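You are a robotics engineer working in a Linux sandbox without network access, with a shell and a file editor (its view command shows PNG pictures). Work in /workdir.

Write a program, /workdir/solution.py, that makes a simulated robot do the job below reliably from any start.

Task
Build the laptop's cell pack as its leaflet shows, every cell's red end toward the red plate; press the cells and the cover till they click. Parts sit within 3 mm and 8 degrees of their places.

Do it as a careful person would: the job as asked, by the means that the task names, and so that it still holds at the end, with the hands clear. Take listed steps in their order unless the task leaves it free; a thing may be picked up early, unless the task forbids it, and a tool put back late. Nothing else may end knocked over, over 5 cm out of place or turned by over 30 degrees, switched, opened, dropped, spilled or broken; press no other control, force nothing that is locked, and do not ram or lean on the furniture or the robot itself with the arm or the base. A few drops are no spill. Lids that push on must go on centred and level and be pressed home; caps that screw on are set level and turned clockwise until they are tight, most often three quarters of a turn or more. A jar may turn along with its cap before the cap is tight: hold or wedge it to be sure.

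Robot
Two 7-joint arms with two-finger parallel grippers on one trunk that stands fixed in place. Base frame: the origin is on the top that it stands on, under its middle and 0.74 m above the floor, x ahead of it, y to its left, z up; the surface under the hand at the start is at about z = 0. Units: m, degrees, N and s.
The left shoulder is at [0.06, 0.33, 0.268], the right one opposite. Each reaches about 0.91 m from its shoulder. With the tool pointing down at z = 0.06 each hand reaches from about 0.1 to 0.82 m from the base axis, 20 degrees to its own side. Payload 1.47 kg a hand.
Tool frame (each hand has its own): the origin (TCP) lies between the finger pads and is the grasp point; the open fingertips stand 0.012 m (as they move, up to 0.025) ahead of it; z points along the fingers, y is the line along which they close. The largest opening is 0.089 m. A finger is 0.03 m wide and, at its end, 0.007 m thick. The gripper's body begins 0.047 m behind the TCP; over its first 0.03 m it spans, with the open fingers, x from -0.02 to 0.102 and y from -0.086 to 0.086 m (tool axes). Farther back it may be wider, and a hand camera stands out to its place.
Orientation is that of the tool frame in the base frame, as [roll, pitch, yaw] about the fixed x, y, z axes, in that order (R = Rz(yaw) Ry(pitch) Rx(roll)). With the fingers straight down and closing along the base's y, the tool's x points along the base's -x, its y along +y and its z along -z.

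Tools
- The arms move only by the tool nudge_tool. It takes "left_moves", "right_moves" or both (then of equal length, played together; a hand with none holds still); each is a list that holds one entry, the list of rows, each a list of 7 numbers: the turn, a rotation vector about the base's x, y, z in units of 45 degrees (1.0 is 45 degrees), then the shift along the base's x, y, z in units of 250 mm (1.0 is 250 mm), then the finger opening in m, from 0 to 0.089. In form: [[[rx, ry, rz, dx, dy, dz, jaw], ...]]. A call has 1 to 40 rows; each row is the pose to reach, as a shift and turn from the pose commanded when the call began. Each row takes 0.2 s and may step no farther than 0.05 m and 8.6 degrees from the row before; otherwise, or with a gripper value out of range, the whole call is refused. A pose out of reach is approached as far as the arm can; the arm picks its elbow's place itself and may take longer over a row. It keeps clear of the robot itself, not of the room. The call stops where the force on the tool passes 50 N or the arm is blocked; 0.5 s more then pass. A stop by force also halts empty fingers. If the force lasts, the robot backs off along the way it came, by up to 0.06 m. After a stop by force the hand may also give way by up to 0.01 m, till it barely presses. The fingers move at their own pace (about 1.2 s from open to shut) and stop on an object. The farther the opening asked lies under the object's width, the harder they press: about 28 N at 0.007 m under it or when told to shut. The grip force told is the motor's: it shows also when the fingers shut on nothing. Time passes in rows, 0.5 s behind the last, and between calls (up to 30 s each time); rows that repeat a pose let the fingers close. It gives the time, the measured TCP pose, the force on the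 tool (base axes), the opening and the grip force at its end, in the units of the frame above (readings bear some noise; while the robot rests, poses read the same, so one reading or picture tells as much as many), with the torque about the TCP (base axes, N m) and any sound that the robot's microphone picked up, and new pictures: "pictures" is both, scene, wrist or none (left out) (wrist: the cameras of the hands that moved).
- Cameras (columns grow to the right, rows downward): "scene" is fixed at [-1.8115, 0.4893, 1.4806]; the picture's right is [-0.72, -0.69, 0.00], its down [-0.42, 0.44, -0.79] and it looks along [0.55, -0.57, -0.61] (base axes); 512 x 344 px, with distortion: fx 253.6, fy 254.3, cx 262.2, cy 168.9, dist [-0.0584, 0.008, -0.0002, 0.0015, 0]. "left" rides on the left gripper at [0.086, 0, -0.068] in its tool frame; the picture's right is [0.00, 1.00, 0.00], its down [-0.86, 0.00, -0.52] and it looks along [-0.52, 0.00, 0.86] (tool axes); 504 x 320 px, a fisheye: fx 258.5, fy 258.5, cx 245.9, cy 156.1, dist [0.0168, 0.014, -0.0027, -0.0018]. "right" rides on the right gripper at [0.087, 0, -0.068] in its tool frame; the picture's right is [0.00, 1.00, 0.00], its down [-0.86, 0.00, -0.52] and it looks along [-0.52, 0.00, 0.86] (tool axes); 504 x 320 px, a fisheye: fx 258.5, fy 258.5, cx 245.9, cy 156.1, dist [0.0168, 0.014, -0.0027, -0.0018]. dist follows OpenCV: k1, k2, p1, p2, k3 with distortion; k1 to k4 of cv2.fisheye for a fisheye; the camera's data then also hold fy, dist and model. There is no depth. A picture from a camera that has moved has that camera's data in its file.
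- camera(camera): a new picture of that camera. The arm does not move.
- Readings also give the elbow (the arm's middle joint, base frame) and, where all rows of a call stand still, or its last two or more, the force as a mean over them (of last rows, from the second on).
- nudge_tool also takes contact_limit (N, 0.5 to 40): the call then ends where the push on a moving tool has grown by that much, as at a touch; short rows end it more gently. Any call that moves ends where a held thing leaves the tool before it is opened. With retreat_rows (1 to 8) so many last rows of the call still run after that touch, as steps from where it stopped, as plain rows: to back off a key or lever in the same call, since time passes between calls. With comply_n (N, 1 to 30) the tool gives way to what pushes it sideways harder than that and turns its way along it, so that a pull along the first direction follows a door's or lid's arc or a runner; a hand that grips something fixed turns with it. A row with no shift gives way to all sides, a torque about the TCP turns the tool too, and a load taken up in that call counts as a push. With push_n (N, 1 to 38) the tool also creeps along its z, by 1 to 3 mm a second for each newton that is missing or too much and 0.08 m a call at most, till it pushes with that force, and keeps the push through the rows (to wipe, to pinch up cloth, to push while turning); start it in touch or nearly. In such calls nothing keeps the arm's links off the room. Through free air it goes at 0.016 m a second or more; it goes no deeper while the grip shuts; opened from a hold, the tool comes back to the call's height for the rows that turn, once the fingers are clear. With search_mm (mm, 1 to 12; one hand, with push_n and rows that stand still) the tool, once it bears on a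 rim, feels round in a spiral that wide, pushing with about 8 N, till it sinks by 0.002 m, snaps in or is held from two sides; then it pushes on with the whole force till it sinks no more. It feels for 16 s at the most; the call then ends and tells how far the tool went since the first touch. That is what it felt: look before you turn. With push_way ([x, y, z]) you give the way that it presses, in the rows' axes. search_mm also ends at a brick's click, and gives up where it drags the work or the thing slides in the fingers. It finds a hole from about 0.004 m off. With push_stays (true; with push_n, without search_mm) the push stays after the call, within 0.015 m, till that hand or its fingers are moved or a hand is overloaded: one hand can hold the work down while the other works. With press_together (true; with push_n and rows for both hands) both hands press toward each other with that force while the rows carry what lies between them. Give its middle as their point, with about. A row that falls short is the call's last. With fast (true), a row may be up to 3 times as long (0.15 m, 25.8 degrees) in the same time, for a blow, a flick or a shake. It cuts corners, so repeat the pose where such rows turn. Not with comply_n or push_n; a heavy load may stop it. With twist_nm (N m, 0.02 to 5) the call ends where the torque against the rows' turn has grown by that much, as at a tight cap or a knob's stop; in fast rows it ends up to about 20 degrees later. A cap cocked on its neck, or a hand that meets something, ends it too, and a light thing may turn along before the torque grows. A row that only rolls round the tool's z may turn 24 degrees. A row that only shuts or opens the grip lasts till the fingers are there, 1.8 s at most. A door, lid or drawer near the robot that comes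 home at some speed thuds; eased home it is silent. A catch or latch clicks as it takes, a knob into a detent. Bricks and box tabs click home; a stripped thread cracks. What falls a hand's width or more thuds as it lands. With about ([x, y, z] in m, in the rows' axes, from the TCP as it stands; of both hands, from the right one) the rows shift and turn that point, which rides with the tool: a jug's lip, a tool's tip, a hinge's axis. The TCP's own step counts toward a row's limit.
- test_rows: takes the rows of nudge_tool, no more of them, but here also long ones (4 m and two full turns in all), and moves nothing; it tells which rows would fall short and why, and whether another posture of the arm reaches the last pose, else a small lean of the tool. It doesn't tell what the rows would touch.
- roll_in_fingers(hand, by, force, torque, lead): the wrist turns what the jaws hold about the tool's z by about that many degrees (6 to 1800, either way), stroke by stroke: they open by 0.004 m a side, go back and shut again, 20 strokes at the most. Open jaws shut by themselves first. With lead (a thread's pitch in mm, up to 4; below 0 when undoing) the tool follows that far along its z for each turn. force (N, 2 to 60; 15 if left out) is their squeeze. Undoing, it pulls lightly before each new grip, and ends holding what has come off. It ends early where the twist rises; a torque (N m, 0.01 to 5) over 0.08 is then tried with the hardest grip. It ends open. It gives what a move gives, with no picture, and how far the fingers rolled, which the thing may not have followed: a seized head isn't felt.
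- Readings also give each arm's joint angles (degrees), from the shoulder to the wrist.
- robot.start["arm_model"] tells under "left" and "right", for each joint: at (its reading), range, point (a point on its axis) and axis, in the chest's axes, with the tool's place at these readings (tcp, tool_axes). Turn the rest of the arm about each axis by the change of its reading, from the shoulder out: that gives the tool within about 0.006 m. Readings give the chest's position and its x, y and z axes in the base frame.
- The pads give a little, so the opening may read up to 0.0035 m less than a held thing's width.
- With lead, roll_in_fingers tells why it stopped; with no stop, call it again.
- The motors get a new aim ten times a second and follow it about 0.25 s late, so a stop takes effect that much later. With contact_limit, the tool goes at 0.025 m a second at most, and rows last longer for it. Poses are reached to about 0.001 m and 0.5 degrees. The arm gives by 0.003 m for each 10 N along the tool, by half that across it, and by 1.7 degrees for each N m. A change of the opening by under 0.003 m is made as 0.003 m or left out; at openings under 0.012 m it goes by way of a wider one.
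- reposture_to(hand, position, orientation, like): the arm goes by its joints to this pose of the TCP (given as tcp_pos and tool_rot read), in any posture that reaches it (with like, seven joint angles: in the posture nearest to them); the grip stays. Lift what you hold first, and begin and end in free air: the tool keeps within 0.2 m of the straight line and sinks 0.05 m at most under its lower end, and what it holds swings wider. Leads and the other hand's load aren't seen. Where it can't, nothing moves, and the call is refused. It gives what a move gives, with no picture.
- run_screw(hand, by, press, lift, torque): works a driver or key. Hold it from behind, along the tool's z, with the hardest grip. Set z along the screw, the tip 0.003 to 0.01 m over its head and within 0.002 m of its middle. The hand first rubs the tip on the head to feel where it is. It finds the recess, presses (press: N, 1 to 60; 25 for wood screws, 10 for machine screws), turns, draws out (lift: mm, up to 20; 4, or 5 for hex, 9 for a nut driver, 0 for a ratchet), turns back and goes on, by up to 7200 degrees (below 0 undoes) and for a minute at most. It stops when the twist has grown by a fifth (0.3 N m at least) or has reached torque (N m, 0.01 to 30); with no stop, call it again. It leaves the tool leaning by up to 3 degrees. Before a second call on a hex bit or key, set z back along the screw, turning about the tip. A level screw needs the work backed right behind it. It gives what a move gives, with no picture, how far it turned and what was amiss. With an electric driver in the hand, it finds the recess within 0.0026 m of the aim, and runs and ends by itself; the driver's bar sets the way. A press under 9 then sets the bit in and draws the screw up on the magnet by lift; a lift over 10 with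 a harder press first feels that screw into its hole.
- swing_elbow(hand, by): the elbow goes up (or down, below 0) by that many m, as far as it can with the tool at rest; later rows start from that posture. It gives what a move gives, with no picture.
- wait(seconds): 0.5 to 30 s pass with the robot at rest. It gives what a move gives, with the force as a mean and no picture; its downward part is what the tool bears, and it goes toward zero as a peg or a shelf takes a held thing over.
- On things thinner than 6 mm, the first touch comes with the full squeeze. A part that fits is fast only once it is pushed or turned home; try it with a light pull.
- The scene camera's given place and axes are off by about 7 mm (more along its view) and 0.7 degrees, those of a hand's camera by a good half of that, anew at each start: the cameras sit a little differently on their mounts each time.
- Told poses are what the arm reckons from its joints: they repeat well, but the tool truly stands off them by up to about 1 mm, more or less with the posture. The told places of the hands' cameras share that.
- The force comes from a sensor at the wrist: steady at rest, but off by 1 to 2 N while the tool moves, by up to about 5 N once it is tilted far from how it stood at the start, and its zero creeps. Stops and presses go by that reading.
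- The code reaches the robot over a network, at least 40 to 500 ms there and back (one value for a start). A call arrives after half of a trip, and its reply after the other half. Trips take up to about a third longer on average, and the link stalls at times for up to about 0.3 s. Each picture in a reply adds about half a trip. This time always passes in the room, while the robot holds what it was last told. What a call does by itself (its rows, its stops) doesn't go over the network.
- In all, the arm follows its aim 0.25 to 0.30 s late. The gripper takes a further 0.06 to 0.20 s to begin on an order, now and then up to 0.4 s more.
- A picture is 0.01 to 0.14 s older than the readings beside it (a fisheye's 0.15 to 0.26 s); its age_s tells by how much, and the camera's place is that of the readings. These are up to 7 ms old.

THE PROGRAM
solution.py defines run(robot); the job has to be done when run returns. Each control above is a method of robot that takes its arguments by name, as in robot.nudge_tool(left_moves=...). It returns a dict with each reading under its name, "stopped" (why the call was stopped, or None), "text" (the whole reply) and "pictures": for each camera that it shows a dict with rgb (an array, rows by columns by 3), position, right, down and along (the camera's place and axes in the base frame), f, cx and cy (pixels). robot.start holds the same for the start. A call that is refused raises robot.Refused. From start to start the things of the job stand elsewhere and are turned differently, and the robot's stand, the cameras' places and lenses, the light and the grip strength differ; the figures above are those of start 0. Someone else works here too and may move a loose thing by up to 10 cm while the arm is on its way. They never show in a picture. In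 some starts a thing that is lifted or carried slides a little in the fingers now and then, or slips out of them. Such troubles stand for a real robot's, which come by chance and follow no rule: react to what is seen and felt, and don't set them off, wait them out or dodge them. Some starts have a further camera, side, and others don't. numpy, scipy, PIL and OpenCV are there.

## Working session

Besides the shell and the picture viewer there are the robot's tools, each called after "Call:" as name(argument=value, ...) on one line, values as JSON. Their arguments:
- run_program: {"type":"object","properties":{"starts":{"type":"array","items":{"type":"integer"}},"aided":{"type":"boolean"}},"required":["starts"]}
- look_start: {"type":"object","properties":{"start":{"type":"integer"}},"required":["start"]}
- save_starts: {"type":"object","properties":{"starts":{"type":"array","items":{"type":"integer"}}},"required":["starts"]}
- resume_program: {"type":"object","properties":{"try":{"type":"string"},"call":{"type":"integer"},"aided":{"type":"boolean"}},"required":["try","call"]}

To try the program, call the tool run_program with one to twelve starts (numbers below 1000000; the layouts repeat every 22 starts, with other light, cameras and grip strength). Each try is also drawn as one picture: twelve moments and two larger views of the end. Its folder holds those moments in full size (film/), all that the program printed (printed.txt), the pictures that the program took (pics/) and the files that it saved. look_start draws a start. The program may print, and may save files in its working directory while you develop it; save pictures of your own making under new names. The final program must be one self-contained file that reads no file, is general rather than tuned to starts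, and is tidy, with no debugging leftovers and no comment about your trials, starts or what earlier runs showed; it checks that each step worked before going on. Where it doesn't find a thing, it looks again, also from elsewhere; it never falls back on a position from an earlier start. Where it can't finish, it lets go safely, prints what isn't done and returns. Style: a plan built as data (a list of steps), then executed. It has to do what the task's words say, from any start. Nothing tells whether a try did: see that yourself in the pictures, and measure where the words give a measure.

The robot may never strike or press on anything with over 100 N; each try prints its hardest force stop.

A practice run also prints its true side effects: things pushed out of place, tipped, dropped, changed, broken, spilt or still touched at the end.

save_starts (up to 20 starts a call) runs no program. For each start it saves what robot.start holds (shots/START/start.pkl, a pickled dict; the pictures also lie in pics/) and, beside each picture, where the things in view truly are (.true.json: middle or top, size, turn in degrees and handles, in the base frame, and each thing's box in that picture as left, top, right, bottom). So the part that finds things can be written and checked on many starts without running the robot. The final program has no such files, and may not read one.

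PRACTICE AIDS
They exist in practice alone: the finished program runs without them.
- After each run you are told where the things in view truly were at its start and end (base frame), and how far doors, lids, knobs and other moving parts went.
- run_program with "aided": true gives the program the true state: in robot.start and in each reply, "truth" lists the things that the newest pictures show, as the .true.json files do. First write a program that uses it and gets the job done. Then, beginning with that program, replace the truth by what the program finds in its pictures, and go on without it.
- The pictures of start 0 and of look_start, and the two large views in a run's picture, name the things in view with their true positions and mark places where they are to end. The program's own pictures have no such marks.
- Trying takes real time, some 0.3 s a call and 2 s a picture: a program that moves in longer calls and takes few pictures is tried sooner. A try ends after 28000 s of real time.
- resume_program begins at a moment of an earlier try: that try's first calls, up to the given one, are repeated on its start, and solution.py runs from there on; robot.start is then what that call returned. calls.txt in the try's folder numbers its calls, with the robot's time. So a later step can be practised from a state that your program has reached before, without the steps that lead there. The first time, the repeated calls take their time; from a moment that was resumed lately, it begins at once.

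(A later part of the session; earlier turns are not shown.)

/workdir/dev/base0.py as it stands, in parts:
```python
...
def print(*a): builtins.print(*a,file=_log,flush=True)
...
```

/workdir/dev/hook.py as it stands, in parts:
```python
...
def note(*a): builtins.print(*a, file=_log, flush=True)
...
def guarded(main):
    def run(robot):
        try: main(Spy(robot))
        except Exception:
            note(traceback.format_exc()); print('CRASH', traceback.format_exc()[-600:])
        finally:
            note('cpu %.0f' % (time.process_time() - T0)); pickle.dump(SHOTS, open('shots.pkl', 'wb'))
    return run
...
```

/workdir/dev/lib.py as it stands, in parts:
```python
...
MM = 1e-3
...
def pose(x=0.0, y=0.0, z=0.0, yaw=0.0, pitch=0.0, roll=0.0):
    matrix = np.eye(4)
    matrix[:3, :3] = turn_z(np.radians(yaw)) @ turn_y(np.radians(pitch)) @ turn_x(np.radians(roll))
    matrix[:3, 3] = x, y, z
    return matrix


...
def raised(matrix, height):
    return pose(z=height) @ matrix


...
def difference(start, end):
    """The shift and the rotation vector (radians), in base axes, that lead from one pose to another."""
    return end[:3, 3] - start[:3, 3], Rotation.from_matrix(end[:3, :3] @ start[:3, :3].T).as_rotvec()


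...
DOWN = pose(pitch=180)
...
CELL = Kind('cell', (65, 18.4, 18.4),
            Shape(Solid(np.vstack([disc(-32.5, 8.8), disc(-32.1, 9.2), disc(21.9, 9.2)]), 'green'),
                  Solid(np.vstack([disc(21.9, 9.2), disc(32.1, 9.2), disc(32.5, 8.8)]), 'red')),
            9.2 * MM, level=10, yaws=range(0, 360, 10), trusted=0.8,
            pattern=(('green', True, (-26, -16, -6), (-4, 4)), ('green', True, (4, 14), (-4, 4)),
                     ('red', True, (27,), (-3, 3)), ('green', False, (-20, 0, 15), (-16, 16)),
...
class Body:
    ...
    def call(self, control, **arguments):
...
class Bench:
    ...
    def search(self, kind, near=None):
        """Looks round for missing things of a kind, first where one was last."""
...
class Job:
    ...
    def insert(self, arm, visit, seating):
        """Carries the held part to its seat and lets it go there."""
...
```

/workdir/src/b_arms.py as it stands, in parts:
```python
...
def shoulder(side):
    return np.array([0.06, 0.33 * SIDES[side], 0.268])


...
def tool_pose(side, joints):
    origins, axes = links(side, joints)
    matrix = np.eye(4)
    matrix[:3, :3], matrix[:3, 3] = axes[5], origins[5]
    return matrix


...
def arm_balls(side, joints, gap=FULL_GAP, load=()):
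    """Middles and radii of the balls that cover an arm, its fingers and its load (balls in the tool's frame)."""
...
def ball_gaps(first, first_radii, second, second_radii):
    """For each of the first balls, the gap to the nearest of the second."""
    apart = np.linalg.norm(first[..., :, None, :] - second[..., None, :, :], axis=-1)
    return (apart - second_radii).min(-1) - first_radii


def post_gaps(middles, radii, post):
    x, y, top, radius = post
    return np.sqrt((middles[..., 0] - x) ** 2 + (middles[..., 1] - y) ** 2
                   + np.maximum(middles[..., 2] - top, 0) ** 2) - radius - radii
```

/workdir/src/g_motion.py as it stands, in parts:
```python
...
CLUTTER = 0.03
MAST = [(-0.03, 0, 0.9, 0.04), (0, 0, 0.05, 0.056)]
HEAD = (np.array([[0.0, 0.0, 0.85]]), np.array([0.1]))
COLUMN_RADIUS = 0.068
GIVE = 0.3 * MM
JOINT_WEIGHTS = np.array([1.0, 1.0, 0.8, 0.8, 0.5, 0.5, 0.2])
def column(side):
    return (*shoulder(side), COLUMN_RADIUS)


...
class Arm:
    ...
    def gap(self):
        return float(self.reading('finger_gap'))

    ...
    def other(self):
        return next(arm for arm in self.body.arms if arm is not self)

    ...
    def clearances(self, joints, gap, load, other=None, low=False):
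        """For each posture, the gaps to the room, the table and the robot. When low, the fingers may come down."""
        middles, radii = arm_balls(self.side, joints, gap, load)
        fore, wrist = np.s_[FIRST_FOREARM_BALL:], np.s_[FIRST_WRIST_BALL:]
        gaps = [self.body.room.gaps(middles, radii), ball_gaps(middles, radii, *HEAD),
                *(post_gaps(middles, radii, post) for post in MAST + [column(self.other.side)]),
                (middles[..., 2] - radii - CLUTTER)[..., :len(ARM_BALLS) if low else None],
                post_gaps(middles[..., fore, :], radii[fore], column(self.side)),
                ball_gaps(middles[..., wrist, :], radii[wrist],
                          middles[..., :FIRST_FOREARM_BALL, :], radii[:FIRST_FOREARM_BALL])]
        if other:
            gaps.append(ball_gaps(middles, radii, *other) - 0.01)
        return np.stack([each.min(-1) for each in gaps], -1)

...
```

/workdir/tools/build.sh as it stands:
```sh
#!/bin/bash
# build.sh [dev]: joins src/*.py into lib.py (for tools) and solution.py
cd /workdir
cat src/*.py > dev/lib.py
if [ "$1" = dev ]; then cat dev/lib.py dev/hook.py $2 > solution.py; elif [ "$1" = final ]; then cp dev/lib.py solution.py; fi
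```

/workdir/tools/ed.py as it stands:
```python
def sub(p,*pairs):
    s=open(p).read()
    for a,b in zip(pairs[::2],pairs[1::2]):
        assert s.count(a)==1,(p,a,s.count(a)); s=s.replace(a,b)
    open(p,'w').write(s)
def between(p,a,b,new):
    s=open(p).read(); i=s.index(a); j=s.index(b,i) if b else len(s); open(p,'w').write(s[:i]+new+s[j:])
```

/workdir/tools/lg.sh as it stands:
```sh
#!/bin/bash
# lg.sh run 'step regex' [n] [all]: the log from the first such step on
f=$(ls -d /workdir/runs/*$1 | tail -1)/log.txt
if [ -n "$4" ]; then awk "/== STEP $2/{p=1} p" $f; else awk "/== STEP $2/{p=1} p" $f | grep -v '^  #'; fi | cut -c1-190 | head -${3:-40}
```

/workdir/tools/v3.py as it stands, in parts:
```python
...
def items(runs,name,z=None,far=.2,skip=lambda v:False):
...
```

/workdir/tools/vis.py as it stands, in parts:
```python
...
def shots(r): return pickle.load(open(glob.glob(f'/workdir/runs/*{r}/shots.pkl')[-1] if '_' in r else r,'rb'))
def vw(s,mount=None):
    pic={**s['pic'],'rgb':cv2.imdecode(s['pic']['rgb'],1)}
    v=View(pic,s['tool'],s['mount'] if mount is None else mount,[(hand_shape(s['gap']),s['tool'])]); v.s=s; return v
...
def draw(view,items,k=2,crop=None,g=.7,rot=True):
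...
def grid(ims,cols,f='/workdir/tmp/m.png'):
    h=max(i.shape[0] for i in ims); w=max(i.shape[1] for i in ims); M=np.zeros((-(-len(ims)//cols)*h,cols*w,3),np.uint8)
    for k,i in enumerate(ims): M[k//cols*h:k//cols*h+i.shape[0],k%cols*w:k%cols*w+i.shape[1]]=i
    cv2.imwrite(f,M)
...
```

```bash
cd /workdir && tools/lg.sh 026_start2 cover 58 all | cut -c1-150 | grep -v "d\[0. 0. 0.\] r0.0 n1 ->"; cat > /tmp/v.py <<'EOF'
import sys; sys.path.insert(0,'/workdir/tools')
from vis import *
S=shots('026_start2'); ims=[]
for n in (57,58):
    s=S[n]; v=vw(s); ims.append(draw(v,[(CELL.shape,s['tool']@S[57]['hold'],[])],3,(480,560)))
ims.append(draw(vw(S[59]),[],1.7)[:,180:660])
grid(ims,3)
EOF
python3 /tmp/v.py
```

```text
== STEP cover cpu 48
 take cover (470.3 68.4 10.0|-94.2) right grasp (0.0 0.0 18.0|180.0) lean -0 0 open 76 cost 0.0 1.4 ['5.0']
  #363 t601 rep l J[ 53 -56 -57 143  88 -22 -64] off 9 -> [509.3 504.6 307.3] g0.0 F[-1.1  1.9 -0.7]  
  #364 t602 rep l J[ 45 -52 -53 134  66   5 -62] off 2 -> [545.5 509.9 463.5] g0.0 F[-0.8  2.8  0.2]  
  #365 t603 rep l J[ 37 -47 -49 125  48  33 -62] off 0 -> [521.5 470.7 547.6] g0.0 F[-1.1  2.1  0.3]  
  #366 t605 rep l J[ 22 -43 -44 106  12  80 -67] off 6 -> [397.5 496.2 528.8] g0.0 F[-1.9  0.2 -0.5]  
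  #367 t607 rep l J[ 19 -46 -41  88 -34 124 -64] off 2 -> [143.  639.3 500.1] g0.0 F[-0.3 -0.1 -0.5]  
  #368 t608 rep r J[ 71   2 -21  96  -1  80 -25] off 2 -> [376.2  48.8 339.8] g0.0 F[ 0.   0.1 -0.6]  
  #369 t610 rep r J[ 54  28 -11 102   6  51 -46] off 2 -> [469.9  68.3  97.9] g0.0 F[ 0.   0.1 -0.4]  
  #371 t613 nud r d[0. 0. 0.] r0.0 n1 PIC80 -> [469.7  68.2  97.7] g76.0 F[ 0.  -0.3 -1. ]  
   track cover True (466.8 70.4 10.0|-94.3) p-0.0 ERR[-0.4 0.7 0.0|-0.3] tilt0 0.93/194
  #372 t614 nud r d[ -3.54   1.94 -38.  ] r0.1 n4 PIC81 -> [466.8  69.7  59.9] g76.0 F[-0.4  0.1 -0.8]  
   track cover True (466.6 70.5 10.0|-94.3) p-0.0 ERR[-0.6 0.6 0.0|-0.3] tilt0 0.96/388
  #373 t616 nud r d[ -0.15   0.14 -12.  ] r0.0 n1 -> [466.6  70.6  48.2] g76.0 F[-0.2  0.5 -0.8]  
  #374 t618 nud r d[  0.   0. -20.] r0.0 n7 lim4 -> [466.7  70.6  28. ] g76.0 F[-0.2  0.3 -1.1]  
  #376 t620 nud r d[ 0.  0. 15.] r0.0 n3 -> [466.3  70.1  43. ] g58.4 F[-0.1 -0.1 -1.2]  
  #377 t621 nud r d[ 0.  0. 55.] r0.0 n2 -> [466.6  70.2  98.1] g58.4 F[ 0.   0.2 -0.9]  
 insert
  #378 t623 rep r J[ 65  42  -5  77   3  61 -25] off 1 -> [367.9 240.  104. ] g58.4 F[ 0.7  0.3 -1.7]  
  #379 t624 rep r J[76 57  3 52 -2 72 -4] off 1 -> [212.6 351.7 103.3] g58.4 F[-0.1  0.  -1.1]  
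  #380 t625 nud r d[0. 0. 0.] r0.0 n1 PIC82 -> [213.1 351.2 103.4] g58.4 F[ 0.5 -0.3 -1.1]  
   hold cover [0.5 -0.0 -1.3|p0.1 y-0.1] 1.00/194 book ERR[0.3 0.1 -0.9|0.1] tilt0
  #381 t626 nud r d[  0.08   0.55 -33.68] r0.1 n4 PIC83 -> [213.3 351.9  69.8] g58.4 F[ 0.3  0.2 -1.2]  
   hold cover [0.1 0.0 -0.2|p-0.0 y-0.0] 1.00/194 book ERR[0.7 0.3 -0.7|0.1] tilt0
  #382 t628 nud r d[  0.02   0.12 -17.32] r0.0 n4 -> [213.2 351.8  52.6] g58.4 F[ 0.2 -0.3 -1. ]  
  #383 t631 nud r d[  0.    0.  -19.5] r0.0 n14 lim3 -> [213.1 352.2  41.1] g58.4 F[ 0.2  0.2 -1. ]  
  #384 t633 nud r d[ 0. -0.  0.] r0.0 n24 -> [212.4 352.8  40.2] g58.4 F[ 0.2  0.3 -1.1]  
  #385 t634 nud r d[ 0.    0.   29.47] r0.0 n2 -> [213.9 352.6  69. ] g58.4 F[ 0.  -0.2 -1.4]  
  #386 t634 nud r d[0. 0. 0.] r0.0 n1 PIC84 -> [213.6 352.6  68.7] g58.4 F[-0.1  0.2 -0.9]  
   hold cover [0.1 -0.0 -0.0|p0.3 y-0.1] 1.00/194 book ERR[1.1 0.6 -1.8|0.0] tilt0
  #387 t636 nud r d[ -0.13  -1.21 -16.87] r0.3 n4 -> [213.5 350.9  52.5] g58.4 F[ 0.2  0.2 -1.3]  
  #388 t639 nud r d[  0.    0.  -19.5] r0.0 n14 lim3 -> [213.6 351.1  40.4] g58.4 F[ 0.1 -0.1 -1. ]  
  #389 t640 nud r d[ 0. -0.  0.] r0.0 n24 -> [213.9 351.3  39.6] g58.4 F[ 0.2 -0.1 -0.5]  
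  #390 t641 nud r d[ 0.    0.   30.28] r0.0 n3 -> [213.1 351.   70. ] g58.4 F[ 0.  -0.2 -1.3]  
  #391 t642 nud r d[0. 0. 0.] r0.0 n1 PIC85 -> [213.1 351.   69.9] g58.4 F[ 0.2 -0.1 -1.1]  
   hold cover [-0.0 -0.0 0.0|p0.0 y-0.1] 1.00/194 book ERR[0.9 0.0 -1.6|-0.0] tilt0
  #392 t643 nud r d[ -0.45   2.27 -17.51] r0.2 n4 -> [213.  353.3  52.3] g58.4 F[ 0.  -0.1 -1. ]  
  #393 t646 nud r d[  0.    0.  -19.5] r0.0 n14 lim3 -> [212.7 353.4  40.1] g58.4 F[-0.1  0.1 -1.3]  
  #394 t647 nud r d[ 0. -0.  0.] r0.0 n24 -> [212.8 353.4  40.1] g58.4 F[-0.2  0.2 -1.2]  
  #395 t648 nud r d[ 0.    0.   29.56] r0.0 n2 -> [212.6 353.1  69.7] g58.4 F[ 0.1  0.2 -1.7]  
  #396 t649 nud r d[0. 0. 0.] r0.0 n1 PIC86 -> [212.7 353.2  69.7] g58.4 F[ 0.1  0.2 -1.5]  
   hold cover [-0.0 -0.0 0.0|p0.0 y-0.1] 1.00/194 book ERR[0.5 0.7 -0.8|0.0] tilt0
  #397 t651 nud r d[  1.4   -0.97 -17.5 ] r0.2 n4 -> [213.8 352.6  51.8] g58.0 F[ 0.  -0.2 -1.3]  
  #398 t654 nud r d[  0.     0.   -19.48] r0.0 n13 lim3 -> [214.1 352.4  39.9] g58.0 F[ 0.   0.1 -0.4]  STOP stopped in row 10 (right hand): the force
  #399 t655 nud r d[ 0. -0.  0.] r0.0 n24 -> [214.3 352.9  39.9] g58.0 F[ 1.  -1.8  4.6]  
  #400 t656 nud r d[ 0.   0.  31.5] r0.0 n3 -> [213.1 352.4  68.2] g58.0 F[ 0.   0.  -1.2]  
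  #401 t657 nud r d[0. 0. 0.] r0.0 n1 PIC87 -> [213.3 352.3  67.9] g58.0 F[ 0.   0.  -1.5]  
   hold cover [0.0 -0.0 0.0|p-0.0 y-0.1] 1.00/194 book ERR[0.5 0.2 -1.6|-0.5] tilt0
  #402 t659 nud r d[ -1.58  -0.19 -16.09] r0.4 n4 -> [211.8 352.2  51.6] g58.0 F[-0.2  0.3 -1.2]  
  #403 t661 nud r d[  0.     0.   -19.29] r0.1 n13 lim3 -> [211.8 352.8  41.6] g58.0 F[-0.2  0.1 -1.2]  
  #404 t662 nud r d[ 0. -0.  0.] r0.0 n24 -> [211.8 352.8  41.5] g58.0 F[-0.2 -0.2 -1.2]  
  #405 t663 nud r d[ 0.    0.   28.15] r0.0 n2 -> [212.8 352.1  69.1] g58.0 F[ 0.  -0.4 -1.5]  
  #406 t664 nud r d[0. 0. 0.] r0.0 n1 PIC88 -> [212.  352.7  69.7] g58.0 F[ 0.  -0.1 -0.9]  
   hold cover [-0.0 -0.0 0.0|p0.0 y-0.2] 1.00/194 book ERR[0.3 -0.1 -0.8|0.0] tilt1
  #407 t665 nud r d[  0.83  -2.21 -17.3 ] r0.4 n4 -> [212.9 350.7  52.6] g58.0 F[ 0.2  0.  -1.1]  
  #408 t668 nud r d[  0.    0.  -19.5] r0.0 n14 lim3 -> [213.1 350.6  41.1] g58.0 F[-0.2  0.  -1.1]  
```

View /workdir/tmp/m.png

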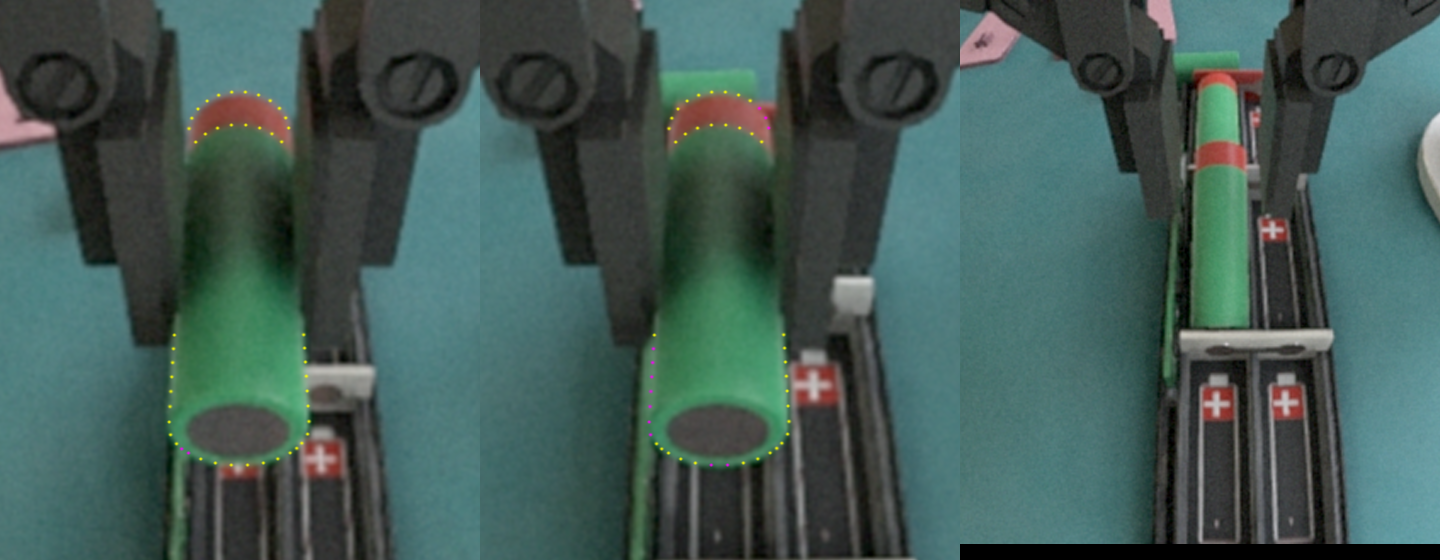

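```bash
cd /workdir && sed -n '380,386p' runs/026_start2/calls.txt | cut -c1-300; cat > dev/exp9.py <<'EOF'

def main(robot):
    job = Job(robot); body = job.body; arm = body.arms[1]; arm.jaw = 0.045
    def txt(r): return ' | '.join(l for l in r['text'].split('\n') if not l.startswith(('left', 'chest', 'head', 'time')))[:900]
    rows = arm.rows(raised(arm.aim, -0.0195), 1.5 * MM)
    note(txt(robot.test_rows(**rows)))
    body.call('nudge_tool', **rows, contact_limit=3); note(txt(body.reply)); arm.aim = arm.tool
    rows = arm.rows(raised(arm.aim, -0.008), 1.5 * MM)
    note(txt(robot.test_rows(**rows)))
    body.call('nudge_tool', **rows, contact_limit=3); note(txt(body.reply))
    note([np.degrees(a.joints) for a in body.arms])
run = guarded(main)
EOF
tools/build.sh dev dev/exp9.py
```

```text
380 632.6 s nudge_tool
381 633.6 s nudge_tool
382 634.4 s nudge_tool
383 636.0 s nudge_tool
384 638.8 s nudge_tool
385 639.7 s nudge_tool
386 640.9 s nudge_tool
```

Call:
resume_program(try="026_start2", call=382)

```text
start 2: the program ran to its end; ended at 641 s after 4 calls; force stops 0; side effects: pack cover is still touched; picture: runs/027_start2/film.png
truly, at the start (base frame, m): lower battery shell middle [0.213, 0.35, 0.006], turned -98.0 degrees; black contact plate middle [0.358, 0.498, 0.014], turned -87.0 degrees; white contact plate middle [0.354, 0.578, 0.014], turned -87.0 degrees; white contact plate middle [0.36, 0.458, 0.014], turned -87.0 degrees; red contact plate middle [0.356, 0.538, 0.014], turned -87.0 degrees; green guard board middle [0.354, 0.102, 0.014], turned -98.0 degrees; green lithium cell middle [0.17, 0.54, 0.009], turned -18.0 degrees; green lithium cell middle [0.457, 0.525, 0.009], turned -18.0 degrees; green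 lithium cell middle [0.481, 0.331, 0.009], turned -65.0 degrees; green lithium cell middle [0.337, 0.224, 0.009], turned 17.0 degrees; green lithium cell middle [0.143, 0.151, 0.009], turned -124.0 degrees; green lithium cell middle [0.226, 0.229, 0.009], turned -5.0 degrees; battery cover middle [0.466, 0.07, 0.01], turned -94.0 degrees; pink plate rack middle [0.357, 0.518, 0.006], turned -87.0 degrees; pink cell rest middle [0.258, 0.55, 0.004], turned -90.0 degrees; pink board rack middle [0.354, 0.102, 0.006], turned -98.0 degrees
truly, at the end (base frame, m): lower battery shell middle [0.212, 0.352, 0.006], turned -99.0 degrees; black contact plate middle [0.226, 0.455, 0.011], turned -99.0 degrees; white contact plate middle [0.216, 0.386, 0.011], turned -98.0 degrees; white contact plate middle [0.204, 0.318, 0.011], turned -99.0 degrees; red contact plate middle [0.196, 0.25, 0.011], turned -99.0 degrees; green guard board middle [0.236, 0.349, 0.012], turned -98.0 degrees; green lithium cell middle [0.2, 0.354, 0.012], turned -99.0 degrees; green lithium cell middle [0.232, 0.419, 0.012], turned -99.0 degrees; green lithium cell middle [0.21, 0.422, 0.012], turned -99.0 degrees; green lithium cell middle [0.222, 0.35, 0.012], turned -99.0 degrees; green lithium cell middle [0.211, 0.282, 0.012], turned -99.0 degrees; green lithium cell middle [0.189, 0.286, 0.012], turned -99.0 degrees; battery cover middle [0.211, 0.352, 0.025], turned -97.0 degrees; pink cell rest middle [0.258, 0.55, 0.004], turned -90.0 degrees; pink plate rack middle [0.357, 0.518, 0.006], turned -87.0 degrees; pink cell rest middle [0.263, 0.109, 0.004], turned -90.0 degrees
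```

```bash
cd /workdir && cat $(ls -d runs/* | tail -1)/log.txt | cut -c1-900
```

```text
#1 test every row is in reach
every row is in reach
  #2 t639 nud r d[  0.    0.  -19.5] r0.0 n14 lim3 -> [211.5 353.6  51.5] g58.4 F[ 0.  -0.1 -1.3]  
right_tcp_pos: [0.2115, 0.3536, 0.0515] | right_tool_rot: [180.0, 0.3, 82.7] | right_force: [0.0, -0.1, -1.3] | right_moment: [0.0, 0.0, -0.01] | right_finger_gap: 0.0584 | right_grasp_force: 28.0 | right_joint angles: [87.6, 62.4, -21.0, 52.7, 19.9, 68.2, -13.0] | right_elbow: [0.091, -0.0491, 0.3599] | right joints allow a turn about the tool's z of: [190.0, -70.0]
#3 test every row is in reach
every row is in reach
  #4 t641 nud r d[ 0.  0. -8.] r0.0 n6 lim3 -> [211.9 353.4  43.4] g58.4 F[-0.1  0.1 -1.4]  
right_tcp_pos: [0.2119, 0.3534, 0.0434] | right_tool_rot: [180.0, 0.4, 82.7] | right_force: [-0.1, 0.1, -1.4] | right_moment: [-0.01, -0.02, -0.02] | right_finger_gap: 0.0584 | right_grasp_force: 27.8 | right_joint angles: [87.5, 62.9, -20.8, 53.1, 20.0, 67.3, -13.1] | right_elbow: [0.0909, -0.048, 0.3581] | right joints allow a turn about the tool's z of: [140.0, 0.0]
[array([ 18.5, -45.6, -41.1,  88.1, -34.6, 123.9, -64. ]), array([ 87.5,  62.9, -20.8,  53.1,  20. ,  67.3, -13.1])]
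cpu 0
```

```bash
cd /workdir && sed -i 's/-0.008), 1.5/-0.0195), 1.5/' dev/exp9.py && tools/build.sh dev dev/exp9.py
```

```text
(no output)
```

Call:
resume_program(try="026_start2", call=382)

```text
start 2: the program ran to its end; ended at 641 s after 4 calls; force stops 0; side effects: pack cover is still touched; picture: runs/028_start2/film.png
truly, at the start (base frame, m): lower battery shell middle [0.213, 0.35, 0.006], turned -98.0 degrees; black contact plate middle [0.358, 0.498, 0.014], turned -87.0 degrees; white contact plate middle [0.354, 0.578, 0.014], turned -87.0 degrees; white contact plate middle [0.36, 0.458, 0.014], turned -87.0 degrees; red contact plate middle [0.356, 0.538, 0.014], turned -87.0 degrees; green guard board middle [0.354, 0.102, 0.014], turned -98.0 degrees; green lithium cell middle [0.17, 0.54, 0.009], turned -18.0 degrees; green lithium cell middle [0.457, 0.525, 0.009], turned -18.0 degrees; green lithium cell middle [0.481, 0.331, 0.009], turned -65.0 degrees; green lithium cell middle [0.337, 0.224, 0.009], turned 17.0 degrees; green lithium cell middle [0.143, 0.151, 0.009], turned -124.0 degrees; green lithium cell middle [0.226, 0.229, 0.009], turned -5.0 degrees; battery cover middle [0.466, 0.07, 0.01], turned -94.0 degrees; pink plate rack middle [0.357, 0.518, 0.006], turned -87.0 degrees; pink cell rest middle [0.258, 0.55, 0.004], turned -90.0 degrees; pink board rack middle [0.354, 0.102, 0.006], turned -98.0 degrees
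truly, at the end (base frame, m): lower battery shell middle [0.212, 0.352, 0.006], turned -99.0 degrees; black contact plate middle [0.226, 0.455, 0.011], turned -99.0 degrees; green lithium cell middle [0.21, 0.422, 0.012], turned -99.0 degrees; battery cover middle [0.211, 0.353, 0.024], turned -97.0 degrees; pink cell rest middle [0.258, 0.55, 0.004], turned -90.0 degrees; pink plate rack middle [0.357, 0.518, 0.006], turned -87.0 degrees; pink cell rest middle [0.263, 0.109, 0.004], turned -90.0 degrees; pink board rack middle [0.354, 0.102, 0.006], turned -98.0 degrees; battery leaflet middle [0.636, 0.26, 0.133], turned -87.0 degrees
```

```bash
cd /workdir && cat $(ls -d runs/* | tail -1)/log.txt | cut -c1-900 | tail -6
```

```text
#3 test right hand would fall short: row 9, 10, 11, 12, 13 (row 9: the arm would meet the robot's body; short by 0.004 m and 0.0 degrees; no clear posture reaches the last pose from here; it does with the tool turned by [12.0, 9.0, 0.0] degrees about the base axes)
right hand would fall short: row 9, 10, 11, 12, 13 (row 9: the arm would meet the robot's body; short by 0.004 m and 0.0 degrees; no clear posture reaches the last pose from here; it does with the tool turned by [12.0, 9.0, 0.0] degrees about the base axes)
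  #4 t641 nud r d[  0.    0.  -19.5] r0.0 n13 lim3 -> [211.8 353.2  42.4] g58.4 F[-0.1  0.2 -0.8]  
right_tcp_pos: [0.2118, 0.3532, 0.0424] | right_tool_rot: [180.0, 0.3, 82.7] | right_force: [-0.1, 0.2, -0.8] | right_moment: [0.01, -0.01, -0.01] | right_finger_gap: 0.0584 | right_grasp_force: 28.0 | right_joint angles: [87.6, 62.8, -20.7, 53.4, 20.0, 67.0, -13.1] | right_elbow: [0.091, -0.048, 0.358] | right hand out of reach, approached as far as the arm can: row 9 (row 9: the arm would meet the robot's body; short by 0.004 m and 0.0 degrees) | right joints allow a turn about the tool's z of: [140.0, 0.0]
[array([ 18.5, -45.6, -41.1,  88.1, -34.6, 123.9, -64. ]), array([ 87.6,  62.8, -20.7,  53.4,  20. ,  67. , -13.1])]
cpu 0
```

```bash
cd /workdir && cat > dev/exp9.py <<'EOF'

import re
def main(robot):
    job = Job(robot); body = job.body; arm = body.arms[1]; arm.jaw = 0.045
    def probe(c, ang, yaw, z, jaw):
        rs = np.r_[0.26, np.arange(0.25, 0.06, -0.005)][:40]; rows = []
        for r in rs:
            t = pose(*c, z, ang) @ pose(r, yaw=yaw) @ DOWN; s, w = difference(arm.tool, t)
            rows.append([*(np.degrees(w) / 45), *(s / .25), jaw])
        txt = robot.r.test_rows(right_moves=[np.array(rows).tolist()])['text']
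        m = re.search(r'\(row (\d+): ([^;]*); short by ([\d.]+)', txt)
        return '%3.0f%s' % ((rs[int(m[1]) - 1] + float(m[3])) * 1e3, '' if 'body' in m[2] else '?') if m else 'ok'
    for ang, yaw in ((0, -90), (0, 0), (0, 180), (-45, -90), (-90, -90), (-90, 0), (-90, 180)):
        note(ang, yaw, [probe((.06, .33), ang, yaw, z, 0.045) for z in (0.02, 0.03, 0.04, 0.05, 0.065, 0.1, 0.15)], probe((.06, .33), ang, yaw, 0.03, 0.0))
run = guarded(main)
EOF
tools/build.sh dev dev/exp9.py
```

```text
(no output)
```

Call:
resume_program(try="026_start2", call=382)

```text
start 2: the program ran to its end; ended at 643 s after 56 calls; force stops 0; side effects: pack cover is still touched; picture: runs/029_start2/film.png
truly, at the start (base frame, m): lower battery shell middle [0.213, 0.35, 0.006], turned -98.0 degrees; black contact plate middle [0.358, 0.498, 0.014], turned -87.0 degrees; white contact plate middle [0.354, 0.578, 0.014], turned -87.0 degrees; white contact plate middle [0.36, 0.458, 0.014], turned -87.0 degrees; red contact plate middle [0.356, 0.538, 0.014], turned -87.0 degrees; green guard board middle [0.354, 0.102, 0.014], turned -98.0 degrees; green lithium cell middle [0.17, 0.54, 0.009], turned -18.0 degrees; green lithium cell middle [0.457, 0.525, 0.009], turned -18.0 degrees; green lithium cell middle [0.481, 0.331, 0.009], turned -65.0 degrees; green lithium cell middle [0.337, 0.224, 0.009], turned 17.0 degrees; green lithium cell middle [0.143, 0.151, 0.009], turned -124.0 degrees; green lithium cell middle [0.226, 0.229, 0.009], turned -5.0 degrees; battery cover middle [0.466, 0.07, 0.01], turned -94.0 degrees; pink plate rack middle [0.357, 0.518, 0.006], turned -87.0 degrees; pink cell rest middle [0.258, 0.55, 0.004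], turned -90.0 degrees; pink board rack middle [0.354, 0.102, 0.006], turned -98.0 degrees
truly, at the end (base frame, m): lower battery shell middle [0.212, 0.352, 0.006], turned -99.0 degrees; black contact plate middle [0.226, 0.455, 0.011], turned -99.0 degrees; green lithium cell middle [0.21, 0.422, 0.012], turned -99.0 degrees; battery cover middle [0.211, 0.353, 0.053], turned -97.0 degrees; pink cell rest middle [0.258, 0.55, 0.004], turned -90.0 degrees; pink plate rack middle [0.357, 0.518, 0.006], turned -87.0 degrees; pink cell rest middle [0.263, 0.109, 0.004], turned -90.0 degrees; pink board rack middle [0.354, 0.102, 0.006], turned -98.0 degrees; battery leaflet middle [0.636, 0.26, 0.133], turned -87.0 degrees
```

```bash
cd /workdir && cat $(ls -d runs/* | tail -1)/log.txt | cut -c1-900 | tail -9
```

```text
0 -90 ['162', '162', '160', '150', '150', '150', '146?'] 162
0 0 ['184', '183', '183', '183', '183', '179?', '174?'] 183
0 180 ['130', '130', '130', '129', '130?', '126?', '132?'] 130
-45 -90 ['156', '156', '154', '144', '144', '144', '144?'] 156
-90 -90 ['576', '575', '574', '573', '572', '573', '581'] 575
-90 0 ['578', '577', '576', '575', '574', '575', '584'] 577
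-90 180 ['571', '570', '569', '568', '567', '569', '576'] 570
cpu 0
```

```bash
cd /workdir && cat > /tmp/e4.py <<'EOF'
import sys; sys.path.insert(0,'/workdir/tools')
from ed import *
between('src/b_arms.py','def post_gaps',None,'''def post_gaps(middles, radii, post):
    x, y, top, radius = post
    beside, above = np.hypot(middles[..., 0] - x, middles[..., 1] - y) - radius, middles[..., 2] - top
    return np.where(above > 0, np.hypot(np.maximum(beside, 0), above), beside) - radii

''')
g='src/g_motion.py'
sub(g,'MAST = [(-0.03, 0, 0.9, 0.04), (0, 0, 0.05, 0.056)]','MAST = [(-0.03, 0, 0.9, 0.04), (0, 0, 0.08, 0.056)]',
'COLUMN_RADIUS = 0.068\n','',
'''    return (*shoulder(side), COLUMN_RADIUS)
''','''    """The posts that an arm stands on: x, y, top and radius."""
    return [(*shoulder(side)[:2], 0.3, 0.068), (*shoulder(side)[:2], 0.076, 0.081)]
''','MAST + [column(self.other.side)]','MAST + column(self.other.side)',
'post_gaps(middles[..., fore, :], radii[fore], column(self.side)),','*(post_gaps(middles[..., fore, :], radii[fore], post) for post in column(self.side)),')
EOF
python3 /tmp/e4.py; tools/build.sh; cat > tools/r3.py <<'EOF'
import sys; sys.path.insert(0,'/workdir/tools')
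from vis import *
import re
def terms(side,q,gap,qo=None):
    o='left' if side=='right' else 'right'; mid,rad=arm_balls(side,q,gap)
    g=dict(mast=post_gaps(mid,rad,MAST[0]),foot=post_gaps(mid,rad,MAST[1]),ocol=np.min([post_gaps(mid,rad,p) for p in column(o)],0),own=np.r_[np.ones(7),np.min([post_gaps(mid[7:],rad[7:],p) for p in column(side)],0)],
       self=np.r_[np.ones(12),ball_gaps(mid[12:],rad[12:],mid[:7],rad[:7])])
    if qo is not None: g['other']=ball_gaps(mid,rad,*arm_balls(o,qo))
    return ' '.join('%s %.0f(b%d)'%(k,v.min()*1e3,v.argmin()) for k,v in g.items() if v.min()<.06)
if __name__=='__main__':
  for f in sorted(glob.glob('/workdir/runs/'+sys.argv[1]+'/log.txt')):
    L=open(f).read().split('\n'); last={}; gap={'l':.089,'r':.089}; seen=set()
    for i,l in enumerate(L):
        m=re.search(r'rep (.) J\[([^]]*)\]',l)
        if m: last[m[1]]=np.radians(np.array(m[2].split(),float))
        m=re.search(r'(?:rep|nud) (.) .* g([\d.]+) F',l)
        if m: gap[m[1]]=float(m[2])/1e3
        m=re.search(r'REFUSED.*\[([^]]*)\]',l)
        if m and m[1] not in seen:
            seen.add(m[1]); q=np.radians(np.array(m[1].split(),float))
            s=next((re.search(r'(?:rep|nud) (.) ',x)[1] for x in L[i:] if re.search(r'(?:rep|nud) (.) ',x)),'l'); side={'l':'left','r':'right'}[s]; t=tool_pose(side,q)
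            print(f.split('/')[-2],i+1,s,np.degrees(q).round().astype(int),(t[:3,3]*1e3).round().astype(int),'lean%.0f'%np.degrees(np.arccos(-t[2,2])),terms(side,q,gap[s],last.get('l' if s=='r' else 'r')))
EOF
python3 tools/r3.py '026_*'
```

```text
026_start10 450 r [ 26 -27 -37 150  66  -7 -50] [ 510 -495  272] lean55 
026_start13 108 l [  43  -46  -61  159   87  -31 -104] [389 532 150] lean41 
026_start13 184 l [ 57 -47 -57 162  89 -30 -85] [419 412 148] lean41 own 56(b13)
026_start13 346 l [ 35 -51 -57 162  88 -30  90] [371 538 159] lean44 own 56(b13)
026_start13 434 l [ 29  -7 -35 153  91  -7 -12] [448 465 112] lean33 
026_start13 437 l [ 35 -19 -32 157 124 -27 -28] [353 433 117] lean25 
026_start2 74 l [ 76 -39 -42 161 100 -34 -76] [407 259 173] lean39 
026_start2 188 l [  58  -45  -62  158   88  -32 -106] [427 452 147] lean40 
026_start2 354 l [ 31 -22 -44 145  68 -11  37] [519 538 272] lean54 
026_start2 357 l [ 45 -36 -52 153  94 -36  -6] [412 531 195] lean41 
026_start5 316 r [ 98  24 -21 110  11  49 123] [165 196  95] lean1 mast 38(b10) ocol 37(b26) other -7(b18)
026_start5 336 r [  59   19   33  119  -14   46 -137] [ 55 172  99] lean0 mast 35(b11) ocol 33(b26) other -30(b17)
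026_start5 337 r [ 68  17  16 118  -8  51 -84] [123 151  97] lean5 mast 59(b11) ocol 59(b18) other -14(b18)
026_start5 338 r [ 72  16   8 117  -5  54 -58] [153 142 105] lean7 ocol 30(b24) other 4(b18)
026_start5 344 r [ 63  18  24 118 -10  50 -97] [ 97 159  97] lean4 mast 52(b11) ocol 43(b27) other -23(b18)
026_start5 477 l [119 -17 -50 144  73  -5 -78] [ 308 -105  227] lean49 
026_start5 525 r [ 86 -20 -55 139  67   0 -69] [ 543 -109  274] lean55 
```

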